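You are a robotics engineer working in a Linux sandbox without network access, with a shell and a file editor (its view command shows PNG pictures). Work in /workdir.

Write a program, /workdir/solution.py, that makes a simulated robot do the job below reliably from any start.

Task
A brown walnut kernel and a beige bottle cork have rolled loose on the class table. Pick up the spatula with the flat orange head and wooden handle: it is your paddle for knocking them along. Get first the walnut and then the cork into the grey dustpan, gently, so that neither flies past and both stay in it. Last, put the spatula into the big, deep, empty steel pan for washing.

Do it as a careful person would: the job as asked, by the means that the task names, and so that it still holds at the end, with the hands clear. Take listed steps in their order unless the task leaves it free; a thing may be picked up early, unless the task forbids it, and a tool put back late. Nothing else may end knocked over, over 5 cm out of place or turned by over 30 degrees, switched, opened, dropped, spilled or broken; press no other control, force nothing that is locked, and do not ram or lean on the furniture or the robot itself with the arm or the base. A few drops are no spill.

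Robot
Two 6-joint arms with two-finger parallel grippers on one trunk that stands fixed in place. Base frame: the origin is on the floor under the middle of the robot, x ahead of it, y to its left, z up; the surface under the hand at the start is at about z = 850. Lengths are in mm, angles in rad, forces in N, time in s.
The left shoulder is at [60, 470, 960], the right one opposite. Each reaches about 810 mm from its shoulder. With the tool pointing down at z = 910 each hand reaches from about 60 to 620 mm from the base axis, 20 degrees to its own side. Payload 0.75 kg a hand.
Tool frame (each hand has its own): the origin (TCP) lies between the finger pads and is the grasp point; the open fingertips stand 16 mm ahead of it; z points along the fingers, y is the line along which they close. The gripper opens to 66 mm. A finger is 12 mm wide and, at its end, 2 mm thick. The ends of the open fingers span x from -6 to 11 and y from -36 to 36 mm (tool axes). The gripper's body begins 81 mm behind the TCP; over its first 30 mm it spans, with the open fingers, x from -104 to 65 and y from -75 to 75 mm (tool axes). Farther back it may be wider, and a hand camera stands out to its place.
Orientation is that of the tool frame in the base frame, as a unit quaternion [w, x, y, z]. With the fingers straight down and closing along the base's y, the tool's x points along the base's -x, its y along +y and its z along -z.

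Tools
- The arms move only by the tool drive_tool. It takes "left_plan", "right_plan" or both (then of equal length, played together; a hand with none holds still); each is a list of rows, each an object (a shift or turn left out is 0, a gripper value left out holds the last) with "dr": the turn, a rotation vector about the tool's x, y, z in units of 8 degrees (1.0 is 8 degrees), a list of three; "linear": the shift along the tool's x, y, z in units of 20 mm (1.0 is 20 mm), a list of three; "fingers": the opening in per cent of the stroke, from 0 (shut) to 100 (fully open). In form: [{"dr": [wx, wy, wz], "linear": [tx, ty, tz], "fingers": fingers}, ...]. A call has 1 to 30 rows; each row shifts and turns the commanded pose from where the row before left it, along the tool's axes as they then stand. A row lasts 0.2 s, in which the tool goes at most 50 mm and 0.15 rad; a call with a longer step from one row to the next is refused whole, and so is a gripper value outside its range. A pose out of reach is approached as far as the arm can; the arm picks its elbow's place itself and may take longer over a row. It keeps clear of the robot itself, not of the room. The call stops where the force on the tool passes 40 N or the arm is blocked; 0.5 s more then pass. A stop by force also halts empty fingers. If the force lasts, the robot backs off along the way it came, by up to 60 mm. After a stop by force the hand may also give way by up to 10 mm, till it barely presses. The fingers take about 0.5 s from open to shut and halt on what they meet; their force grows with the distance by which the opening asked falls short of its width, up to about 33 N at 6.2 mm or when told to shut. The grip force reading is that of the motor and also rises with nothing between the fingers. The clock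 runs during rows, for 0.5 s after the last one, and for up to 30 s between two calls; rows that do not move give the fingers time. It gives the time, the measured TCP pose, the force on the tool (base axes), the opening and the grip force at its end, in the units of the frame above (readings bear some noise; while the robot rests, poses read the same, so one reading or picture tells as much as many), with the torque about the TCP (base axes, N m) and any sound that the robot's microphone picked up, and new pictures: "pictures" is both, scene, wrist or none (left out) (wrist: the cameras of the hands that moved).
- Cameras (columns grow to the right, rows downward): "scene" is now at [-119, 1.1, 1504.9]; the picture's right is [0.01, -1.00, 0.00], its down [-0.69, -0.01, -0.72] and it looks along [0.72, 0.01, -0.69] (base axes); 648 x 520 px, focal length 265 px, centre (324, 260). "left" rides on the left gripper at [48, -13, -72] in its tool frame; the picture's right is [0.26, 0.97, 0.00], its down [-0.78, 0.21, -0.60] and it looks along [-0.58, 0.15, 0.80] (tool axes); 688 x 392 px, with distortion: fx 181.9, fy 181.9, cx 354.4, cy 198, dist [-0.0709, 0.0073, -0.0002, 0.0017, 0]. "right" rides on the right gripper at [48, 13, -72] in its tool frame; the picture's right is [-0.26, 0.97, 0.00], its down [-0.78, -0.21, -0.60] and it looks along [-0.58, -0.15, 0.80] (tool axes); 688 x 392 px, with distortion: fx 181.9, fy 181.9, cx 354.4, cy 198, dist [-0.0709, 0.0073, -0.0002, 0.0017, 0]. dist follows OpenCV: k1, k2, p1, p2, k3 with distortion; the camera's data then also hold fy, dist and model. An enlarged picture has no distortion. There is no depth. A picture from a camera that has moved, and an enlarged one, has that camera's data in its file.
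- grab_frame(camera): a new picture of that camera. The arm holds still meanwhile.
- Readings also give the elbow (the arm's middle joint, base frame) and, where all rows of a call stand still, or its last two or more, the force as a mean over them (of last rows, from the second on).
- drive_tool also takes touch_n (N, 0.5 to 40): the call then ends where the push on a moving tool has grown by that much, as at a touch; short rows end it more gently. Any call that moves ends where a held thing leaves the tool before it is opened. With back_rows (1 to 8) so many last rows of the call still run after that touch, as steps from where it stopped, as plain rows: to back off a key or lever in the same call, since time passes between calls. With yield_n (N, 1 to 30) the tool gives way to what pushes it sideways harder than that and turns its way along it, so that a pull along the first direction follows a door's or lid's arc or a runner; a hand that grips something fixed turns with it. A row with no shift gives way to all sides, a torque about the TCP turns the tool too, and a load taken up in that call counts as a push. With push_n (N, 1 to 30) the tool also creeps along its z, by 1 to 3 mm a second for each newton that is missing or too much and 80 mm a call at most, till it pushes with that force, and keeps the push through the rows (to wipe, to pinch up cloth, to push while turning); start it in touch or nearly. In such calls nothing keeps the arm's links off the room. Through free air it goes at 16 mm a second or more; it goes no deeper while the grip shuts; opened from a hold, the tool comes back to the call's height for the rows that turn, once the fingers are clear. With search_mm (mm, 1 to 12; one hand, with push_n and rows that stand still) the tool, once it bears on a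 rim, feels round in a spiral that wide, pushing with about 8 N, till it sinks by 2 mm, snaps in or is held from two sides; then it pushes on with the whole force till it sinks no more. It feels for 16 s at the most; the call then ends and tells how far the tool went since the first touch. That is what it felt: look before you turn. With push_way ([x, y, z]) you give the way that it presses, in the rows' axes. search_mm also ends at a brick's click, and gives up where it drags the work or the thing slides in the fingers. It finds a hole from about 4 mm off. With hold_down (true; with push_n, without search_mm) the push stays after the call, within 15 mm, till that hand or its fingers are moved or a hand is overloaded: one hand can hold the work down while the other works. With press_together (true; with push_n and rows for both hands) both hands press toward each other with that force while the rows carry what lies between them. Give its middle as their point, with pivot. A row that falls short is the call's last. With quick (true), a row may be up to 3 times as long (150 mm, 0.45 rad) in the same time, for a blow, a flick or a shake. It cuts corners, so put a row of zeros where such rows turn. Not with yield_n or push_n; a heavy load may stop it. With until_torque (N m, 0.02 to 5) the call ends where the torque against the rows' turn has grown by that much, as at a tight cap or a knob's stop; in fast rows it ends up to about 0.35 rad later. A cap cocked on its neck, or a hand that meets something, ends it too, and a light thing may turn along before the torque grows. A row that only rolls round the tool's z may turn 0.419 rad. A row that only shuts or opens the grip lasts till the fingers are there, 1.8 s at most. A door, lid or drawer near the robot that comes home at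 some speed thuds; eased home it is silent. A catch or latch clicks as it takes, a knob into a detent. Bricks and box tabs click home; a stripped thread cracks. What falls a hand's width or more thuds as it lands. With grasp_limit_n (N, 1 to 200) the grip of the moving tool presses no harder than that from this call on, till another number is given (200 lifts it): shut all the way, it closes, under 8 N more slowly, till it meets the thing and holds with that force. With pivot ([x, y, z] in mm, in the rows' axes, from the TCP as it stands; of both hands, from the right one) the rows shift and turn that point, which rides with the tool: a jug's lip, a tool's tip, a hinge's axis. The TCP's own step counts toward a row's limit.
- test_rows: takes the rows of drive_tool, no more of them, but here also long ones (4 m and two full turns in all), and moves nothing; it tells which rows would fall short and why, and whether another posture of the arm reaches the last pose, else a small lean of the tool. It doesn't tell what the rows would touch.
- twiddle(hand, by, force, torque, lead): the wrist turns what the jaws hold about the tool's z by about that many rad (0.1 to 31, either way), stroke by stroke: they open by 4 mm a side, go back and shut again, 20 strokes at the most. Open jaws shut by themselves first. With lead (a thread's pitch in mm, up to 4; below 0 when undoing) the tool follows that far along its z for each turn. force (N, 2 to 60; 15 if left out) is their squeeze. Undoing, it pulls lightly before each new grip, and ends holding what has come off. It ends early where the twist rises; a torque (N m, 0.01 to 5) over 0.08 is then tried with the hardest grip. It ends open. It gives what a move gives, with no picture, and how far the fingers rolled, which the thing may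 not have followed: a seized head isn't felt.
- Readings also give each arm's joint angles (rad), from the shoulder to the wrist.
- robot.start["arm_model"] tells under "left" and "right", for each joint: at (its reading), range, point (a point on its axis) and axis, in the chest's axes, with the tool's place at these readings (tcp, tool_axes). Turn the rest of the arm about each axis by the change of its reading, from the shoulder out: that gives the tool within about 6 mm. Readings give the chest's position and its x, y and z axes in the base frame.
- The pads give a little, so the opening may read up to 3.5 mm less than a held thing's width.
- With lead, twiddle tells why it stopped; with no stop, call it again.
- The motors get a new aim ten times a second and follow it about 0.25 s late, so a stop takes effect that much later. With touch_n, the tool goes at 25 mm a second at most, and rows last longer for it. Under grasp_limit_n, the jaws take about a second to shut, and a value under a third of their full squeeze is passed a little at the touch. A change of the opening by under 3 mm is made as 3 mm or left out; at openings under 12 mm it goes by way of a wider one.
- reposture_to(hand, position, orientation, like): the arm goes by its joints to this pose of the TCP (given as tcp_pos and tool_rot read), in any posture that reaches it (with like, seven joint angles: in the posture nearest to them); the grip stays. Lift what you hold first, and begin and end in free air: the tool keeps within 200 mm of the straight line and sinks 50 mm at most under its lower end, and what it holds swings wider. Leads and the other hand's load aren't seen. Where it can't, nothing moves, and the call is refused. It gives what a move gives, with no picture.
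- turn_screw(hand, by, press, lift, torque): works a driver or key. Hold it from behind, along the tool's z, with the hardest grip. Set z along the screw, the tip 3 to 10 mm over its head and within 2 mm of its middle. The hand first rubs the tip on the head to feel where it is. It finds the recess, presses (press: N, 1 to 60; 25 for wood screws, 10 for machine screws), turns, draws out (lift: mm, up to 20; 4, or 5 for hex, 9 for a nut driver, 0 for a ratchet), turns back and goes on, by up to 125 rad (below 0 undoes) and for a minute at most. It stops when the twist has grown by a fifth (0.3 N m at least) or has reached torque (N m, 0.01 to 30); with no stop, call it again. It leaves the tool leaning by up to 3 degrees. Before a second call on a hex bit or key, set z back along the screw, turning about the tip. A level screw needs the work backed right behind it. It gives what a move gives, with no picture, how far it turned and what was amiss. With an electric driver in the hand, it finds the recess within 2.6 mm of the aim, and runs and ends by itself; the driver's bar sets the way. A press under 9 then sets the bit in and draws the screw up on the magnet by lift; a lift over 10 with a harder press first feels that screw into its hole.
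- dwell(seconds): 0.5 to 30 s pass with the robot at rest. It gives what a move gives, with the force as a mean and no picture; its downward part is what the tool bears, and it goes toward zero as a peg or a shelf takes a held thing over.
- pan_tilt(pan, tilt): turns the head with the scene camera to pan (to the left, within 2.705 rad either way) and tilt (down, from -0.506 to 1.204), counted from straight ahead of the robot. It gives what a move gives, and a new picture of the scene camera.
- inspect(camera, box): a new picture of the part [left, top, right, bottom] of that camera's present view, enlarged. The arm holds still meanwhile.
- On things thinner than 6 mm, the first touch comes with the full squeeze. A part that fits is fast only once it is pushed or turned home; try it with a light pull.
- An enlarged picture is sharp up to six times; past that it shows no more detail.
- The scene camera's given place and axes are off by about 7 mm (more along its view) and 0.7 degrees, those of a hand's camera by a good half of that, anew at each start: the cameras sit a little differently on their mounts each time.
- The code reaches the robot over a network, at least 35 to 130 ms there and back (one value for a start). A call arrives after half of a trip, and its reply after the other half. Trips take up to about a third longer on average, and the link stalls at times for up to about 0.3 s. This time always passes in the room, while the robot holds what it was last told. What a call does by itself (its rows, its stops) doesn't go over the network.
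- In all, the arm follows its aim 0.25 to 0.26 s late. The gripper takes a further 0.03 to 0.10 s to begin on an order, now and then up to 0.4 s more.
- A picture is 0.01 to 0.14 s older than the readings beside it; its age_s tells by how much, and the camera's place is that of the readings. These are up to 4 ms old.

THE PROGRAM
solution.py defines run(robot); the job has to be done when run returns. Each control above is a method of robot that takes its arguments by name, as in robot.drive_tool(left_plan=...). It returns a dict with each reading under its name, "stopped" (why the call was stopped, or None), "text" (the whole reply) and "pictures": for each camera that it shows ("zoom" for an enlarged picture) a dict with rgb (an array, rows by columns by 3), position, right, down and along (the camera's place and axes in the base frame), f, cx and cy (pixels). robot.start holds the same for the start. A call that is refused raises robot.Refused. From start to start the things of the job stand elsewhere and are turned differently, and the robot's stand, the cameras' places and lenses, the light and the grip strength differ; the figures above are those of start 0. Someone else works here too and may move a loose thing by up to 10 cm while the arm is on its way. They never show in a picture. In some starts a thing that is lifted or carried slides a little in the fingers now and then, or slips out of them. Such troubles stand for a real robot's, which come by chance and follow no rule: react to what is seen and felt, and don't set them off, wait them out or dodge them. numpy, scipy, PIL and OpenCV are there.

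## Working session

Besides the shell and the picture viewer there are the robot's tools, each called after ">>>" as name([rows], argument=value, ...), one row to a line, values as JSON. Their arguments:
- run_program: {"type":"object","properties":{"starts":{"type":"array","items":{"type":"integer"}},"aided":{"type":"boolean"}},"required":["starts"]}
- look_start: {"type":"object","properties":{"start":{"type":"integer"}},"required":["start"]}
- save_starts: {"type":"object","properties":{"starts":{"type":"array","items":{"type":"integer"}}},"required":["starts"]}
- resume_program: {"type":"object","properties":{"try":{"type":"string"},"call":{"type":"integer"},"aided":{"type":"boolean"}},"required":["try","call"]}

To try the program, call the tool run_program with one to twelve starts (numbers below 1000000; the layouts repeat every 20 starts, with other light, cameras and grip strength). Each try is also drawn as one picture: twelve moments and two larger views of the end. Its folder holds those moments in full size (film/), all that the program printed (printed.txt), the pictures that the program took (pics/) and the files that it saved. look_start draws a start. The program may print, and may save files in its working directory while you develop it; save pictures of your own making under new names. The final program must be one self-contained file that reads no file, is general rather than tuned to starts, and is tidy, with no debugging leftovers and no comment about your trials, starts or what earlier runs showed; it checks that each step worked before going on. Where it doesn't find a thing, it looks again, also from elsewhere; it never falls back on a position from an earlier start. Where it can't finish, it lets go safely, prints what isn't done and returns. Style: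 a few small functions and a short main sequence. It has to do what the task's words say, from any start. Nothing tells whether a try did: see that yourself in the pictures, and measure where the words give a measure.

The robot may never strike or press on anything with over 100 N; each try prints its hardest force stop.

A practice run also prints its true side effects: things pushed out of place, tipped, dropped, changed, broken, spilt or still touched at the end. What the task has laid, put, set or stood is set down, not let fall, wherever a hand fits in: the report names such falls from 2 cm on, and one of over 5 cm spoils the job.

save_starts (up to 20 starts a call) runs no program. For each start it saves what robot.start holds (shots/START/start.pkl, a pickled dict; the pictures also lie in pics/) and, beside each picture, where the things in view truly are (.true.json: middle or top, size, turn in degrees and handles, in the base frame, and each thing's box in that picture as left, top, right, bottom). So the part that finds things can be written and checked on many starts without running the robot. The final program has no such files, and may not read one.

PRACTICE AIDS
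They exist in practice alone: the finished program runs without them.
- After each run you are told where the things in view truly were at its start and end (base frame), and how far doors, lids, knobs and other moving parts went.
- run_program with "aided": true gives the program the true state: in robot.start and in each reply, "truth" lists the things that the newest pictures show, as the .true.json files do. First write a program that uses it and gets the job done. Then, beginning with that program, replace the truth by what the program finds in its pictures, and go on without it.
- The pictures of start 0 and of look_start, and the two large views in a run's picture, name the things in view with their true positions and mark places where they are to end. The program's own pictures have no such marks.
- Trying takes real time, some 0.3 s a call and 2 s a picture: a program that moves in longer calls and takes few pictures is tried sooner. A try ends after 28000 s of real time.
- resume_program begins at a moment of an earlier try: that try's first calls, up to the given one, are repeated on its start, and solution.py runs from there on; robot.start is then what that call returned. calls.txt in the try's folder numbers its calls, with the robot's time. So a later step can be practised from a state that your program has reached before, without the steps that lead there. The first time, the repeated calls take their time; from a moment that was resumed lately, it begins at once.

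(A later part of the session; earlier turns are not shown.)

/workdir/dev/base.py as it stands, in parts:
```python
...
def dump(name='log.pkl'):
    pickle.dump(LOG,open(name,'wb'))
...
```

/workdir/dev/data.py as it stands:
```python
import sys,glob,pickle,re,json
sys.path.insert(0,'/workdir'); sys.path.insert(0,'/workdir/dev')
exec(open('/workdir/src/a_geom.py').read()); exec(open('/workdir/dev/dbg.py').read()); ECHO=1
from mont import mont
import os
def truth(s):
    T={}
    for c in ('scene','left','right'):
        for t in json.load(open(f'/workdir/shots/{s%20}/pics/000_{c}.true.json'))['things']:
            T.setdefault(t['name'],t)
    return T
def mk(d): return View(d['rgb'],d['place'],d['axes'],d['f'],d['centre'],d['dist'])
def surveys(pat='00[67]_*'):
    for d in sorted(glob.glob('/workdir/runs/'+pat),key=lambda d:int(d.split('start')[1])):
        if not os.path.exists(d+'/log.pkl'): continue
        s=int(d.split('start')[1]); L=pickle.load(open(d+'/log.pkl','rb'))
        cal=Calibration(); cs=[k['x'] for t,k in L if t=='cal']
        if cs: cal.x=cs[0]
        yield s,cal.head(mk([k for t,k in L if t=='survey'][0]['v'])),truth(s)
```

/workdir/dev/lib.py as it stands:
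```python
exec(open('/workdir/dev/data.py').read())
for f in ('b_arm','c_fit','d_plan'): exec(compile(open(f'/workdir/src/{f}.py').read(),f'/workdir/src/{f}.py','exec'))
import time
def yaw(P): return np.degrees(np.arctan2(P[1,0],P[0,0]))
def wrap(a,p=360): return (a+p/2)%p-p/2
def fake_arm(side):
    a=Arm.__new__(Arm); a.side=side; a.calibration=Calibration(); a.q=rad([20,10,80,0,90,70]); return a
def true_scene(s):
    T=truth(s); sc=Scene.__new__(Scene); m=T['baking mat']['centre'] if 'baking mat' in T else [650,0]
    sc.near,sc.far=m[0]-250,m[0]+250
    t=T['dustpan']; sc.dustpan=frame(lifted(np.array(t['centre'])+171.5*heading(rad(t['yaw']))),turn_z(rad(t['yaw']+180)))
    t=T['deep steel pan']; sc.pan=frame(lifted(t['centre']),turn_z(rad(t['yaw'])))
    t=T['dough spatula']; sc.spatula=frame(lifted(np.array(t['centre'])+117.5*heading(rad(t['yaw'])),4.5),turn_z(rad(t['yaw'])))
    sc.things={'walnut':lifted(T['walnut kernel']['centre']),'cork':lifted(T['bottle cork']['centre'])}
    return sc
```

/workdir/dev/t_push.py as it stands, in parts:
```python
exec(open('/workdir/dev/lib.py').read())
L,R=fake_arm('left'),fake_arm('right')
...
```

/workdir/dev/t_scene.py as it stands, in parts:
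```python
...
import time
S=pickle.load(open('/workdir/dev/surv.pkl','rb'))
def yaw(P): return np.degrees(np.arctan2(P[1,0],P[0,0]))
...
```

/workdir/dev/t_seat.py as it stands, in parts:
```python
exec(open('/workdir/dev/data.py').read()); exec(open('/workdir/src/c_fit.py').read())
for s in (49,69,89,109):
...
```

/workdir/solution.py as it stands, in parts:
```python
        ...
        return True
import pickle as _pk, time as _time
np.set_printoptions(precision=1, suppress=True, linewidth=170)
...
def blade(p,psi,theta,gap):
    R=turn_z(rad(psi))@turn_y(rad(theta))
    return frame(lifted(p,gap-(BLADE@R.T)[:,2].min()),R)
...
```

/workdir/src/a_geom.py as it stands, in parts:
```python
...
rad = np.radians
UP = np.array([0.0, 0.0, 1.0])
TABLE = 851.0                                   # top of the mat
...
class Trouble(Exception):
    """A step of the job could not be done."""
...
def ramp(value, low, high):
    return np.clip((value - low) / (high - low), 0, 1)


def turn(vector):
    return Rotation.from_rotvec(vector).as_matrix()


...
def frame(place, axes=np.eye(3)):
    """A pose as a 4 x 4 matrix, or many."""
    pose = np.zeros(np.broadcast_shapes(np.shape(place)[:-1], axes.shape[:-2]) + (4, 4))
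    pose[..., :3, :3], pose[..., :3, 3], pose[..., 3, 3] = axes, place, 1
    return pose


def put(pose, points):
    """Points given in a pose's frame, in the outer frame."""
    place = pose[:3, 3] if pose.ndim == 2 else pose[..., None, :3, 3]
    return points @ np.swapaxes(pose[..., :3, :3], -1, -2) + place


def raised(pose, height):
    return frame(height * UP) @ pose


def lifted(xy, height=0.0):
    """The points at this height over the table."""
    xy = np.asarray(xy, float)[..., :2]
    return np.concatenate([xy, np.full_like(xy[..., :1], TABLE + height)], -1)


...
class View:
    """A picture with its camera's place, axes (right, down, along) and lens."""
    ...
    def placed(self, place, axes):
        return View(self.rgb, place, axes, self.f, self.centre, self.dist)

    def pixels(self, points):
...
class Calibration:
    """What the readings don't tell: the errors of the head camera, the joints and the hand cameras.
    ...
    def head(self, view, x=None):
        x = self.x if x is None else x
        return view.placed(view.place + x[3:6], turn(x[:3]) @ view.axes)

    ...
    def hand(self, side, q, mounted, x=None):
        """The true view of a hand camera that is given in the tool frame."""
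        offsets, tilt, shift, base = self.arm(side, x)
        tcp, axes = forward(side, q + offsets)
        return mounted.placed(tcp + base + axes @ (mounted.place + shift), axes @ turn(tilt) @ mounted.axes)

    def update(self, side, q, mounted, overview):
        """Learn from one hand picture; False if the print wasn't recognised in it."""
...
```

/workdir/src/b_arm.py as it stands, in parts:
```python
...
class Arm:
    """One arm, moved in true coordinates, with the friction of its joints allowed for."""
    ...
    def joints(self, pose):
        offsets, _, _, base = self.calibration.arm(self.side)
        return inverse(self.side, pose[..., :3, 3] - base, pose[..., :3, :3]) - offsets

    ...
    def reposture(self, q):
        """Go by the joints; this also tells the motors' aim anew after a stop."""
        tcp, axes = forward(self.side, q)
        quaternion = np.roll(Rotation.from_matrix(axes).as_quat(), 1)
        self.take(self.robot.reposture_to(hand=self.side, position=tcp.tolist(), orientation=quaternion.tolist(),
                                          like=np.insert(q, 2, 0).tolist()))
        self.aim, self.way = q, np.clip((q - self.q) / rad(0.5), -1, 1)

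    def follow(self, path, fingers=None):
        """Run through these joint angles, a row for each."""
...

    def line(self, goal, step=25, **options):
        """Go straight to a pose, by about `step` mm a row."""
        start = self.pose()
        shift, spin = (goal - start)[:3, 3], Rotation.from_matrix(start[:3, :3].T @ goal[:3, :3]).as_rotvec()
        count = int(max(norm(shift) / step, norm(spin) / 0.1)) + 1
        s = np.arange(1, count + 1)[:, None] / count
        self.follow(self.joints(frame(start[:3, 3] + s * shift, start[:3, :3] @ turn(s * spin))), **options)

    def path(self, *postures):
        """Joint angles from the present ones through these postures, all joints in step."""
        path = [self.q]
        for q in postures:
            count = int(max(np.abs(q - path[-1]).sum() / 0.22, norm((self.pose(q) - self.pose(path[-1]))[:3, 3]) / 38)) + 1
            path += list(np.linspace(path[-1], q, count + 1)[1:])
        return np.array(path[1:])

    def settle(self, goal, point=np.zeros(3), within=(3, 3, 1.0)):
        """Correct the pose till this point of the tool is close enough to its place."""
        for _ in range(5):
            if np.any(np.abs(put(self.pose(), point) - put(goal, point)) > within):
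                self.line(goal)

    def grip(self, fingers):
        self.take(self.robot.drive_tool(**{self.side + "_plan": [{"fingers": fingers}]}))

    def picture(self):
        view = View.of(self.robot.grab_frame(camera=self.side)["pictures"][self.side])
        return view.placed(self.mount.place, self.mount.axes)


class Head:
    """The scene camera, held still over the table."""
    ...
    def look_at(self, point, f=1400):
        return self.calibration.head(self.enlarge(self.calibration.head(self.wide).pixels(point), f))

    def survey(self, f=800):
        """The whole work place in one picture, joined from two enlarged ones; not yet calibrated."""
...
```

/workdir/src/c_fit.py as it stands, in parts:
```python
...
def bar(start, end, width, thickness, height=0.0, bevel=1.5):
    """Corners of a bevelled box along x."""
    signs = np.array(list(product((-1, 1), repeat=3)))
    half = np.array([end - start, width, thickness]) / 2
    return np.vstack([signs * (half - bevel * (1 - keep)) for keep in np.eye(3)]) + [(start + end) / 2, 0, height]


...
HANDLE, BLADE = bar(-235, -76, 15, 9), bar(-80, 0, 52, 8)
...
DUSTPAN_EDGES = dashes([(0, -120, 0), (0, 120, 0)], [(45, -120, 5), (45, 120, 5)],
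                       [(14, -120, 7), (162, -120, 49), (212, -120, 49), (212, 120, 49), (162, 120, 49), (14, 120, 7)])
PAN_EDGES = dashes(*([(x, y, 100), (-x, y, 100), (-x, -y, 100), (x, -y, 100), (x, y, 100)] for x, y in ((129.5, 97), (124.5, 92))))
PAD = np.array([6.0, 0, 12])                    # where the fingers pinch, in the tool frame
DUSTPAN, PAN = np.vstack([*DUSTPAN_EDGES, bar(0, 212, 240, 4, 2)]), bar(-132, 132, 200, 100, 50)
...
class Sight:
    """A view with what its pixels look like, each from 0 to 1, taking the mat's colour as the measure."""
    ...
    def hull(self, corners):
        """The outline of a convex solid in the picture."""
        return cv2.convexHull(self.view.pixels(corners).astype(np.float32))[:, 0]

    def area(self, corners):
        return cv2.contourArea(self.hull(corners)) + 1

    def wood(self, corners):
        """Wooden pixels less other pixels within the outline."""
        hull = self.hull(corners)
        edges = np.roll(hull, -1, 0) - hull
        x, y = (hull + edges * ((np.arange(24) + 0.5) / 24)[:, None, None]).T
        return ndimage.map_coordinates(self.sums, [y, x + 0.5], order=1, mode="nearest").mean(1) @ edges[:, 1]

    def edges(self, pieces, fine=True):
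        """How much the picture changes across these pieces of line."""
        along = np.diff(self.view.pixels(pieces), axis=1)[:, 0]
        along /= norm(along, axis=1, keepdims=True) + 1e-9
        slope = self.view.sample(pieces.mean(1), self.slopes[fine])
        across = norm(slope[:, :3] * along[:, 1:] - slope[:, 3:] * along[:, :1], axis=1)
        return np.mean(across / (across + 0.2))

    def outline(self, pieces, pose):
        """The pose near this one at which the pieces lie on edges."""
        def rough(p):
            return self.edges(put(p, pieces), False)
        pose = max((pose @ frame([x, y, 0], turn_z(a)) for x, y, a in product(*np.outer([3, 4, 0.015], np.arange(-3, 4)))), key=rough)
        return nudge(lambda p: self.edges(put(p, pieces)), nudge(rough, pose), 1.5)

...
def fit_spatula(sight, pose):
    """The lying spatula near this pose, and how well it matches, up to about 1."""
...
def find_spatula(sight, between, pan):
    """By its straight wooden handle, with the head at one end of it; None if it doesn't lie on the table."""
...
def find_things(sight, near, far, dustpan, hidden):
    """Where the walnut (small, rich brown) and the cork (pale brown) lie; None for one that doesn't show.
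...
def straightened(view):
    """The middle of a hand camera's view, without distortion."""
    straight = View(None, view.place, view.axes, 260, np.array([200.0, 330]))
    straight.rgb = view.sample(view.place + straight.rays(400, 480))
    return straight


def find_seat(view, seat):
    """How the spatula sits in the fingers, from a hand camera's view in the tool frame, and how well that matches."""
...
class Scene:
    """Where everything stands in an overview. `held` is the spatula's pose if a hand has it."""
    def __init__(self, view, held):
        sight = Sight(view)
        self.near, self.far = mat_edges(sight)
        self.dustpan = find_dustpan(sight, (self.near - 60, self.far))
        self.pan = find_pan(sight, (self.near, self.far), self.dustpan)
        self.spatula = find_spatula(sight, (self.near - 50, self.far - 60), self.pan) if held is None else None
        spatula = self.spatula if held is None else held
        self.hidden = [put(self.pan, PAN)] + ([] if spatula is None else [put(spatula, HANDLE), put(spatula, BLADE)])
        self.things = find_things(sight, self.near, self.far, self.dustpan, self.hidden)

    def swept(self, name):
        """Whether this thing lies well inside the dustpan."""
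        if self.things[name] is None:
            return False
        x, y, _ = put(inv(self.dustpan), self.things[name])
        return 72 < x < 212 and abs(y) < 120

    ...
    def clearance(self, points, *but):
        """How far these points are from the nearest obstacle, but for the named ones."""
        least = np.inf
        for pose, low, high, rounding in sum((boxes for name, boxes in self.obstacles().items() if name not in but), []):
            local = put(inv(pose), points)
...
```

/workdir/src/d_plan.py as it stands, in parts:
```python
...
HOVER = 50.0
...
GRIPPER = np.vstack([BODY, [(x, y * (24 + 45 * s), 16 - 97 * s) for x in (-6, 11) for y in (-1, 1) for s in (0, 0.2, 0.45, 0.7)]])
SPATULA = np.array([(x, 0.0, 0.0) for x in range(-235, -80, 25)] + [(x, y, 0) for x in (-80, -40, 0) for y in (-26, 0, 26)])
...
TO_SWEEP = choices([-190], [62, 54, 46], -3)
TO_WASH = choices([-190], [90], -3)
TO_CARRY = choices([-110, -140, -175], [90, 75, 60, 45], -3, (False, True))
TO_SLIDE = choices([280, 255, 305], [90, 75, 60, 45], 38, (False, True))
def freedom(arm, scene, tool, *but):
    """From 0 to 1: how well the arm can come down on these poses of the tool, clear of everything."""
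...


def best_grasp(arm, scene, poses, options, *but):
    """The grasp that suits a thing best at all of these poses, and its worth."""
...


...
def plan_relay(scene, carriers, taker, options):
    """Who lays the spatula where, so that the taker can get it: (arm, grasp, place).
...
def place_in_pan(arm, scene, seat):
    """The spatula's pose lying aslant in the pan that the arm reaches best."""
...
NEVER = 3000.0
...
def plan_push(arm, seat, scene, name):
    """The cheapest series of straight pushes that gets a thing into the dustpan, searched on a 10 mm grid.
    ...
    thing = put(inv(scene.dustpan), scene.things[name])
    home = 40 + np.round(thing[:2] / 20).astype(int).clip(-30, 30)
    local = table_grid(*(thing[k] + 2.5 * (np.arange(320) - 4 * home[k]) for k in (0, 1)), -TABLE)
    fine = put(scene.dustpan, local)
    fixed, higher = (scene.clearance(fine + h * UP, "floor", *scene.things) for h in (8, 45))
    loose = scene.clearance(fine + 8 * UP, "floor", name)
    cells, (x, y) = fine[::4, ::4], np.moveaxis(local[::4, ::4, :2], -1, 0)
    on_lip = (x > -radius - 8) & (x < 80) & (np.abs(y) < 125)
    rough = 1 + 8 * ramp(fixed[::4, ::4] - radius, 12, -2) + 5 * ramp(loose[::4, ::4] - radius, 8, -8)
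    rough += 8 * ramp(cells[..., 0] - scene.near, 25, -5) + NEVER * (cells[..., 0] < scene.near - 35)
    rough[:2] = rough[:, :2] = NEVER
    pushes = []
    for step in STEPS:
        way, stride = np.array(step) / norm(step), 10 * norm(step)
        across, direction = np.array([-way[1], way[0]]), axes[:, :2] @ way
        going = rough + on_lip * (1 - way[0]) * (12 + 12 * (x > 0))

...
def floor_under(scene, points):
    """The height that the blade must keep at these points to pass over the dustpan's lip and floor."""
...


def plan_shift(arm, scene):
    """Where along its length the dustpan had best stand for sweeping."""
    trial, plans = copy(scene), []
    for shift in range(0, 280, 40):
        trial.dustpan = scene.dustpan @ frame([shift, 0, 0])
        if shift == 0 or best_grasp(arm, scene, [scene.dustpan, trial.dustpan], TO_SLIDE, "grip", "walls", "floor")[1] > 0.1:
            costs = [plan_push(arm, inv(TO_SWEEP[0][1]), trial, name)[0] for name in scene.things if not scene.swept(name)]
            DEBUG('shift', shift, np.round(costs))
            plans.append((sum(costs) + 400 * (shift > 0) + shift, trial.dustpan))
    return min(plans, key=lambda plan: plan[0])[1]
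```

```bash
cd /workdir && cat > src/e_job.py <<'E'


# ---------------------------------------------------------------- the job

REST = rad([-20, 10, 67, 0, 103, 70])           # hand out of the head's view, over the neighbouring mat
TOUR = rad([[48, 10, 70, 0, 100, 48], [45, 5, 92, 30, 32, 140], [48, 15, 72, -20, 65, -60]])
LOOKOUTS = rad([[20, 15, 65, 0, 100, 20], [45, 15, 65, 0, 100, 45], [15, 10, 70, 0, 100, 105]])
FINGERTIP = np.array([5.0, 0, 16])
GAP = 4.5                                       # under the blade's edge while it pushes
FLICK = ((3, 8), (9, 16), (20, 22))             # forward and up, to roll a thing over the lip's edge


def apart(a, b, middle):
    """How far two poses of a thing differ, a degree counting as 2 mm."""
    return max(norm(put(a, middle) - put(b, middle)), 2 * np.degrees(np.arccos(np.clip(a[:3, 0] @ b[:3, 0], -1, 1))))


class Job:
    """The robot with what it knows. Each step does one thing and tells whether its goal was already reached."""

    def __init__(self, robot):
        self.calibration = Calibration()
        self.left, self.right = (Arm(robot, side, self.calibration) for side in ("left", "right"))
        for arm in (self.left, self.right):
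            arm.reposture(REST)
        self.head = Head(robot, self.calibration)
        self.holder = self.seat = self.scene = self.home = self.stand = None
        self.fresh = self.washed = False

    def until(self, tries, step, *arguments):
        """Look and act till the step's goal is reached."""
        reason = "it took too many tries"
        for _ in range(tries):
            try:
                if not self.fresh:
                    self.look()
                if step(*arguments):
                    return
            except Trouble as trouble:
                DEBUG('TROUBLE', trouble)
                reason = trouble
            self.fresh = False
        raise Trouble(reason)

    # Looking and moving about

    def look(self):
        for arm in (self.left, self.right):
            if np.abs(arm.q - REST).max() > 0.1:
                self.travel(arm, REST)
        if self.holder:
            self.measure_seat()
        self.overview = self.head.survey()
        held = self.holder.pose() @ self.seat if self.holder else None
        self.scene, self.fresh = Scene(self.calibration.head(self.overview), held), True
        DEBUG_SCENE(self)

    def measure_seat(self):
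        arm = self.holder
        if arm.gap < 9:
            self.holder = None
            return
        _, tilt, shift, _ = self.calibration.arm(arm.side)
        view = arm.picture()
        seat, match = find_seat(view.placed(view.place + shift, turn(tilt) @ view.axes), self.seat)
        DEBUG_SEAT(self, view, seat, match)
        if match > 0.5:
            self.seat = seat

    def sight(self, arm):
        """Take a hand picture and learn the arm's errors from it."""
        view = arm.picture()
        self.calibration.update(arm.side, arm.q, view, self.overview)
        KEEP('sight', v=vars(view), q=arm.q, side=arm.side, x=self.calibration.x.copy())
        return Sight(straightened(self.calibration.hand(arm.side, arm.q, view)))

    def search(self, found):
        """Look down with the left hand's camera for what the head doesn't see."""
        for q in LOOKOUTS:
            if not found():
                self.travel(self.left, q)
                self.scene.add(self.sight(self.left), self.left.pose() @ self.seat if self.holder else None)
        return found()

    def travel(self, arm, q, fingers=None):
        """Swing to a posture, raising the arm on the way as far as needed."""
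        if not np.isfinite(q).all():
            raise Trouble(f"the {arm.side} arm can't reach that far")
        points = np.vstack([GRIPPER, put(self.seat, SPATULA)]) if arm is self.holder else GRIPPER

        def risk(path):
            swept = put(np.array([arm.pose(step) for step in path]), points)
            room = np.minimum(self.scene.clearance(swept), swept[..., 2] - TABLE - 20).min(1)
            return np.sum(ramp(room, 35, -5) ** 3) + len(path) / 100

        lifts = np.outer(rad([0, 8, 16, 24, 32]), [0, -1, 0, 0, 0, 0])
        paths = [arm.path(arm.q + lift, q + lift, q) for lift in lifts]
        DEBUG('travel', arm.side, np.degrees(q).round(), [round(float(risk(p)), 2) for p in paths])
        arm.follow(min(paths, key=risk), fingers)

    def calibrate(self, arm):
        """Show a hand's camera the mat from different postures."""
        if self.calibration.pictures[arm.side] >= 3:
            return True
        for q in TOUR:
            self.travel(arm, q)
            self.sight(arm)

    # Taking and laying down

    def come_down(self, arm, tool, point):
        for height, step in ((25, 12), (8, 6), (0, 4)):
            arm.line(raised(tool, height), step)
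        arm.settle(tool, point)

    def take_spatula(self, arm, tool):
        spatula = self.scene.spatula
        self.travel(arm, arm.joints(raised(spatula @ tool, HOVER)), fingers=65)
        sight = self.sight(arm)
        _, seen = fit_spatula(sight, spatula)
        DEBUG_VIEW('take', sight, [put(seen, HANDLE), put(seen, BLADE)], sight.wood(put(seen, HANDLE)) / sight.area(put(seen, HANDLE)), (inv(spatula) @ seen)[:3, 3], apart(seen, spatula, HANDLE.mean(0)))
        if sight.wood(put(seen, HANDLE)) < 0.3 * sight.area(put(seen, HANDLE)) or apart(seen, spatula, HANDLE.mean(0)) > 14:
            raise Trouble("the spatula isn't where it was")
        self.come_down(arm, seen @ tool, FINGERTIP)
        arm.grip(0)
        DEBUG('gripped', arm.gap, (inv(seen @ tool) @ arm.pose())[:3, 3])
        if 11 < arm.gap < 19:
            self.holder, self.seat = arm, inv(tool)
        else:
            arm.grip(65)
        arm.line(raised(seen @ tool, HOVER), 10)

    def lay_spatula(self, place):
        arm, tool = self.holder, place @ inv(self.seat)
        self.travel(arm, arm.joints(raised(tool, HOVER)))
        self.sight(arm)
        self.release(raised(tool, 1), HOVER)

    def release(self, tool, rise):
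        arm = self.holder
        self.come_down(arm, tool, FINGERTIP)
        DEBUG_TRUTH(self, 'release')
        arm.grip(50)
        self.holder = None
        arm.line(raised(tool, rise), 12)

    def fetch(self, taker, options):
        """One step toward this arm holding the spatula with one of these grasps."""
        if self.holder:
            return self.lay_spatula(plan_relay(self.scene, [(self.holder, inv(self.seat), 1)], taker, options)[2])
        if not self.search(lambda: self.scene.spatula is not None):
            raise Trouble("the spatula wasn't found")
        tool, worth = best_grasp(taker, self.scene, [self.scene.spatula], options)
        arm, place = taker, None
        if worth < 0.3:
            grasps, welcome = TO_CARRY
            carriers = [(arm, tool, worth) for arm in (self.left, self.right)
                        for tool, worth in zip(grasps, welcome * freedom(arm, self.scene, self.scene.spatula @ grasps)) if worth]
            arm, tool, place = plan_relay(self.scene, carriers, taker, options)
        if self.calibrate(arm):
            self.take_spatula(arm, tool)
            if self.holder and place is not None:
                self.lay_spatula(place)

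    # The dustpan

    def slide_dustpan(self, goal):
        """Move the dustpan by its handle, unless it stands there already."""
        arm, dustpan = self.left, self.scene.dustpan
        if apart(dustpan, goal, np.array([170, 0, 0])) < 25:
            return True
        if arm is self.holder:
            return self.fetch(self.right, TO_WASH)
        tool, worth = best_grasp(arm, self.scene, [dustpan, goal], TO_SLIDE, "grip", "walls", "floor")
        if worth == 0:
            raise Trouble("the dustpan's handle is out of reach")
        self.travel(arm, arm.joints(raised(dustpan @ tool, HOVER)), fingers=80)
        sight = self.sight(arm)
        DEBUG_VIEW('slide', sight, [put(dustpan, DUSTPAN), put(dustpan, bar(212, 340, 24, 24, 50))], sight.edges(put(dustpan, DUSTPAN_EDGES)))
        self.come_down(arm, dustpan @ tool, FINGERTIP)
        try:
            arm.grip(0)
            DEBUG_TRUTH(self, 'handle', arm.gap)
            count = int(norm((goal - dustpan)[:3, 3]) / 30) + 1
            for pose in between(dustpan, goal, count) if arm.gap > 12 else []:
                arm.line(pose @ tool, 6)
            DEBUG_TRUTH(self, 'slid', arm.gap)
        finally:
            arm.grip(80)
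            arm.line(raised(arm.pose(), HOVER), 12)

    def dustpan_creep(self):
        """Where along its length the dustpan stands now, counted from where it stood in the overview."""
        dustpan = self.scene.dustpan
        sight, shifts = Sight(self.head.look_at(put(dustpan, np.array([100, 0, 20])))), np.arange(-6, 30, 0.25)
        return shifts[np.argmax([sight.edges(put(dustpan, DUSTPAN_EDGES + [x, 0, 0])) for x in shifts])]

    # Sweeping

    def sweep(self, name):
        scene = self.scene
        if not self.search(lambda: scene.things[name] is not None):
            raise Trouble(f"the {name} wasn't found")
        if scene.swept(name):
            return True
        if self.holder is not self.left:
            self.stand = plan_shift(self.left, scene) if self.stand is None else self.stand
            if self.holder or self.slide_dustpan(self.stand):
                self.fetch(self.left, TO_SWEEP)
            return False
        angle, lever = np.degrees(np.arccos(self.seat[2, 0])), (self.seat[:3, 3] - PAD) @ self.seat[:3, 0]
        cost, push = plan_push(self.left, self.seat, scene, name)
        if 35 < angle < 85 and 165 < lever < 212 and cost < NEVER:
            self.push(name, *push)
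        else:
            self.stand = None
            self.fetch(self.left, TO_SWEEP)

    def push(self, name, blade, way, stroke):
        """Bring the blade down behind a thing and push. Where it catches on the dustpan's lip, flick it over."""
        arm, scene, tip = self.holder, self.scene, self.seat[:3, 3]

        def tool(ahead, rise=0.0):
            edge = put(frame(way * ahead) @ blade, BLADE[BLADE[:, 0] > -2])
            return frame(way * ahead + UP * (TABLE + floor_under(scene, edge) + GAP + rise - edge[:, 2].min())) @ blade @ inv(self.seat)

        def depth(ahead):
            x, y, _ = put(inv(scene.dustpan), blade[:3, 3] + way * (ahead + 4))
            return x if abs(y) < 125 and way @ scene.dustpan[:3, 0] > 0.5 else -np.inf

        DEBUG('PUSH', name, blade[:2, 3], way[:2] * 10, stroke, 'depth', depth(0), depth(stroke))
        self.travel(arm, arm.joints(tool(0, HOVER)))
        self.sight(arm)
        arm.settle(tool(0, HOVER), tip, (4, 4, 6))
        self.come_down(arm, tool(0), tip)
        DEBUG_TRUTH(self, 'down', name)
        done, creep = 0.0, self.dustpan_creep() if depth(stroke) > -36 else None
        while done < stroke:
            done = min(stroke, done + (6 if -42 < depth(done) < -8 else np.clip(-36 - depth(done), 6, 22) if depth(done) < -8 else 14))
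            arm.line(tool(done), 6)
            DEBUG_TRUTH(self, 'd%.0f' % max(depth(done), -999), name) if depth(done) > -36 or done == stroke else None
            if depth(done) > -36 and self.dustpan_creep() > creep + 1.9:
                DEBUG('FLICK')
                arm.follow(arm.joints(np.array([tool(done + ahead, rise) for ahead, rise in FLICK])))
                done += FLICK[-1][0]
                DEBUG_TRUTH(self, 'flicked', name)
                break
        else:
            arm.line(tool(done - 6, 8), 6)
        arm.line(tool(done - 6, HOVER), 15)

    # Washing

    def wash(self):
        if self.washed:
            return True
        if self.holder is not self.right:
            return self.fetch(self.right, TO_WASH)
        arm, place = self.right, place_in_pan(self.right, self.scene, self.seat)
        self.travel(arm, arm.joints(raised(place @ inv(self.seat), 120)))
        sight = self.sight(arm)
        pan = sight.outline(PAN_EDGES, self.scene.pan)
        DEBUG_VIEW('pan', sight, [put(pan, PAN_EDGES.reshape(-1, 3))], sight.edges(put(pan, PAN_EDGES)), (inv(self.scene.pan) @ pan)[:3, 3])
        arm.settle(raised(place @ inv(self.seat), 120), self.seat[:3, 3])
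        self.release(raised(place @ inv(self.seat), 7), 120)
        sight = self.sight(arm)
        match, seen = fit_spatula(sight, place)
        DEBUG_VIEW('washed', sight, [put(seen, HANDLE), put(seen, BLADE)], match)
        self.washed = True


def run(robot):
    job = Job(robot)
    try:
        job.until(4, job.calibrate, job.left)
        job.home = job.scene.dustpan
        for name in ("walnut", "cork"):
            job.until(25, job.sweep, name)
        job.until(6, job.slide_dustpan, job.home)
        job.until(10, job.wash)
    except Trouble as trouble:
        print("Not done:", trouble)
E
python3 - <<'E'
s=open('/workdir/src/a_geom.py').read()
s=s.replace('''def lifted(xy''','''def between(start, goal, count):
    """Evenly spaced poses from after the start to the goal."""
    s, spin = np.arange(1, count + 1)[:, None] / count, Rotation.from_matrix(start[:3, :3].T @ goal[:3, :3]).as_rotvec()
    return frame(start[:3, 3] + s * (goal - start)[:3, 3], start[:3, :3] @ turn(s * spin))


def lifted(xy''')
open('/workdir/src/a_geom.py','w').write(s)
s=open('/workdir/src/b_arm.py').read()
a=s.index('    def line('); b=s.index('    def path(')
s=s[:a]+'''    def line(self, goal, step=25):
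        """Go straight to a pose, by about `step` mm a row."""
        start = self.pose()
        count = int(max(norm((goal - start)[:3, 3]) / step, norm((goal - start)[:3, :3]) / 0.14)) + 1
        self.follow(self.joints(between(start, goal, count)))

'''+s[b:]
open('/workdir/src/b_arm.py','w').write(s)
s=open('/workdir/src/c_fit.py').read()
a=s.index("        self.spatula = find_spatula"); b=s.index("    def swept(")
s=s[:a]+'''        self.spatula, self.things = None, {"walnut": None, "cork": None}
        self.add(sight, held)

    def add(self, sight, held):
        """Fill in the loose things that are still missing."""
        if held is None and self.spatula is None:
            self.spatula = find_spatula(sight, (self.near - 50, self.far - 60), self.pan)
        spatula = self.spatula if held is None else held
        hidden = [put(self.pan, PAN)] + ([] if spatula is None else [put(spatula, HANDLE), put(spatula, BLADE)])
        found = find_things(sight, self.near, self.far, self.dustpan, hidden)
        self.things = {name: found[name] if place is None else place for name, place in self.things.items()}

'''+s[b:]
s=s.replace("between","span")
s=s.replace("return cv2.convexHull(self.view.pixels(corners).astype(np.float32))[:, 0]","pixels = self.view.pixels(corners).astype(np.float32)\n        ahead = pixels[:, 0] > -5000\n        return cv2.convexHull(pixels[ahead] if ahead.any() else pixels)[:, 0]")
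open('/workdir/src/c_fit.py','w').write(s)
s=open('/workdir/src/d_plan.py').read()
s=s.replace('''        if shift == 0 or best_grasp(''','''        on_mat = put(trial.dustpan, np.array([212, 0, 0]))[0] > scene.near
        if shift == 0 or on_mat and best_grasp(''').replace("400 * (shift > 0) + shift","400 * (shift > 0) + 2 * shift").replace("radius, 12, -2)","radius, 18, -2) ** 2")
s=s.replace('''for name in scene.things if not scene.swept(name)]''','''for name, place in scene.things.items()
                     if place is not None and not scene.swept(name)]''')
open('/workdir/src/d_plan.py','w').write(s)
E
cat > dev/dbg.py <<'E'
import pickle as _pk, time as _time, traceback as _tb
np.set_printoptions(precision=1, suppress=True, linewidth=190)
_LOG=[]; _OUT=[]; _T0=_time.time(); _TRUTH={}; _ST={'clock':0,'n':0,'pics':0}
def DEBUG(*a):
    s='%5.0f #%d '%(_ST['clock'],_ST['n'])+' '.join(str(round(float(x),2) if isinstance(x,(float,np.floating)) else x) for x in a)
    if globals().get('ECHO'): print(s[9:])
    else:
        with open('debug.txt','a') as f: f.write(s+'\n')
def KEEP(tag,**k): _LOG.append((tag,dict(k,T=dict(_TRUTH),n=_ST['n'])))
def DUMP():
    _pk.dump(_LOG,open('log.pkl','wb'))
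def DEBUG_ERR(arm,last): pass
def _yaw(P): return round(float(np.degrees(np.arctan2(P[1,0],P[0,0]))))
def _t(n): 
    t=_TRUTH.get(n); return '' if t is None else '(%d %d %d y%d t%d)'%(*t['centre'][:2],t['centre'][2]-851,t['yaw'],t['tilt'])
def DEBUG_SCENE(job):
    s=job.scene; KEEP('scene',v=vars(job.overview),x=job.calibration.x.copy(),s=dict(vars(s)),held=None if not job.holder else job.holder.pose()@job.seat)
    DEBUG('SCENE dp',put(s.dustpan,np.array([171.5,0,0]))[:2],_yaw(s.dustpan),_t('dustpan'),'pan',s.pan[:2,3],_yaw(s.pan),_t('deep steel pan'),'sp',None if s.spatula is None else (put(s.spatula,np.array([-117.5,0,0]))[:2],_yaw(s.spatula)),_t('dough spatula'))
    DEBUG('      ',*[x for n,m in (('walnut','walnut kernel'),('cork','bottle cork')) for x in (n,None if s.things[n] is None else '%s in dp %s'%(s.things[n][:2],put(inv(s.dustpan),s.things[n])[:2]),_t(m))])
def _seat(seat): 
    S=(PAD-seat[:3,3])@seat[:3,:3]; return 'angle %.1f pad %s'%(np.degrees(np.arctan2(-seat[0,0],seat[2,0])),S)
def DEBUG_SEAT(job,view,seat,match):
    KEEP('seat',v=vars(view),x=job.calibration.x.copy(),side=job.holder.side,q=job.holder.q,seat=seat,before=job.seat); DEBUG('seat',_seat(seat),'match',match,'gap',job.holder.gap)
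def DEBUG_VIEW(tag,sight,solids,*a):
    im=sight.view.rgb[...,::-1].copy()
    for s in solids: cv2.polylines(im,[sight.hull(s).round().astype(np.int32)],True,(0,255,0),1)
    cv2.imwrite('dv_%03d_%s.png'%(_ST['n'],tag),im); KEEP('view_'+tag,v=vars(sight.view),solids=solids); DEBUG(tag,*a)
def DEBUG_TRUTH(job,tag,*a):
    if not _TRUTH: return
    if not tag.startswith('d') or tag in('down','d-999'):
        p=job.left.pose()[:3,3] if job.holder is not job.right else job.right.pose()[:3,3]
        job.left.robot.grab_frame(camera=(job.holder or job.left).side)
    out=[]
    if job.holder:
        W=job.holder.pose()@job.seat; t=_TRUTH['dough spatula']
        out=['tip',W[:2,3],'low %.1f true %.0f'%(put(W,bar(-235,0,52,8,0,0))[:,2].min()-TABLE,t['foot_top_z'][0]-TABLE),'cerr',put(W,np.array([-117.5,0,0]))-t['centre']]
    DEBUG('   ',tag,*a,*out,'W',_t('walnut kernel'),'C',_t('bottle cork'),'D',_t('dustpan'))
class _Spy:
    def __init__(s,r): s._r=r; s.start=r.start; s.Refused=r.Refused; s._see(r.start)
    def _see(s,r):
        for t in r.get('truth') or []: _TRUTH[t['name']]=t
        _ST['clock']=r.get('clock',_ST['clock'])
    def __getattr__(s,k):
        def f(**a):
            _ST['n']+=1; r=getattr(s._r,k)(**a); s._see(r)
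            for l in r['text'].split('\n'):
                if 'sound' in l.lower() or 'heard' in l.lower(): DEBUG('SOUND',l[:150])
            return r
        return f
E
cat > dev/tail.py <<'E'
_run=run
def run(robot):
    try: _run(_Spy(robot))
    except Exception: DEBUG('CRASH',_tb.format_exc()); raise
    finally: DEBUG('END real %.0f'%(_time.time()-_T0)); DUMP()
E
cat > build.sh <<'E'
#!/bin/bash
cd /workdir; cat src/a_geom.py dev/dbg.py src/b_arm.py src/c_fit.py src/d_plan.py src/e_job.py $1 dev/tail.py > solution.py; python3 -c "exec(open('solution.py').read())"
E
chmod +x build.sh; ./build.sh; python3 - <<'E'
exec(open('/workdir/solution.py').read()); ECHO=1
exec(open('/workdir/dev/lib.py').read().replace("exec(open('/workdir/dev/data.py').read())","import pickle"))
S=pickle.load(open('/workdir/dev/surv.pkl','rb')); d=S[20][0]
sc=Scene(View(d['rgb'],d['place'],d['axes'],d['f'],d['centre'],d['dist']),None); print(vars(sc))
E
```

```text
dustpan 0.64
pan 0.48
fit [0.85, 0.22, 0.0]
fit [0.94, 0.51, 1.0]
things cork [(744, 0.29, 0.03, 0.7), (265, 0.98, 0.1, 6.1), (1622, 0.91, 0.81, 7.0)]
things walnut [(265, 0.98, 0.1, 1.7), (843, 0.97, 1.0, 7.2), (1622, 0.91, 0.81, 7.2)]
{'near': np.float64(294.0), 'far': np.float64(796.0), 'dustpan': array([[  1. ,  -0. ,   0. , 411.7],
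       [  0. ,   1. ,   0. , 284.1],
       [  0. ,   0. ,   1. , 851. ],
       [  0. ,   0. ,   0. ,   1. ]]), 'pan': array([[  -1. ,    0.1,    0. ,  496.7],
       [  -0.1,   -1. ,    0. , -313.2],
       [   0. ,    0. ,    1. ,  851. ],
       [   0. ,    0. ,    0. ,    1. ]]), 'spatula': array([[   0.4,    0.9,    0. ,  473.1],
       [  -0.9,    0.4,    0. , -176.2],
       [   0. ,    0. ,    1. ,  851. ],
       [   0. ,    0. ,    0. ,    1. ]]), 'things': {'walnut': array([487.1, 124.5, 851. ]), 'cork': array([552.3, -51.8, 851. ])}}
```

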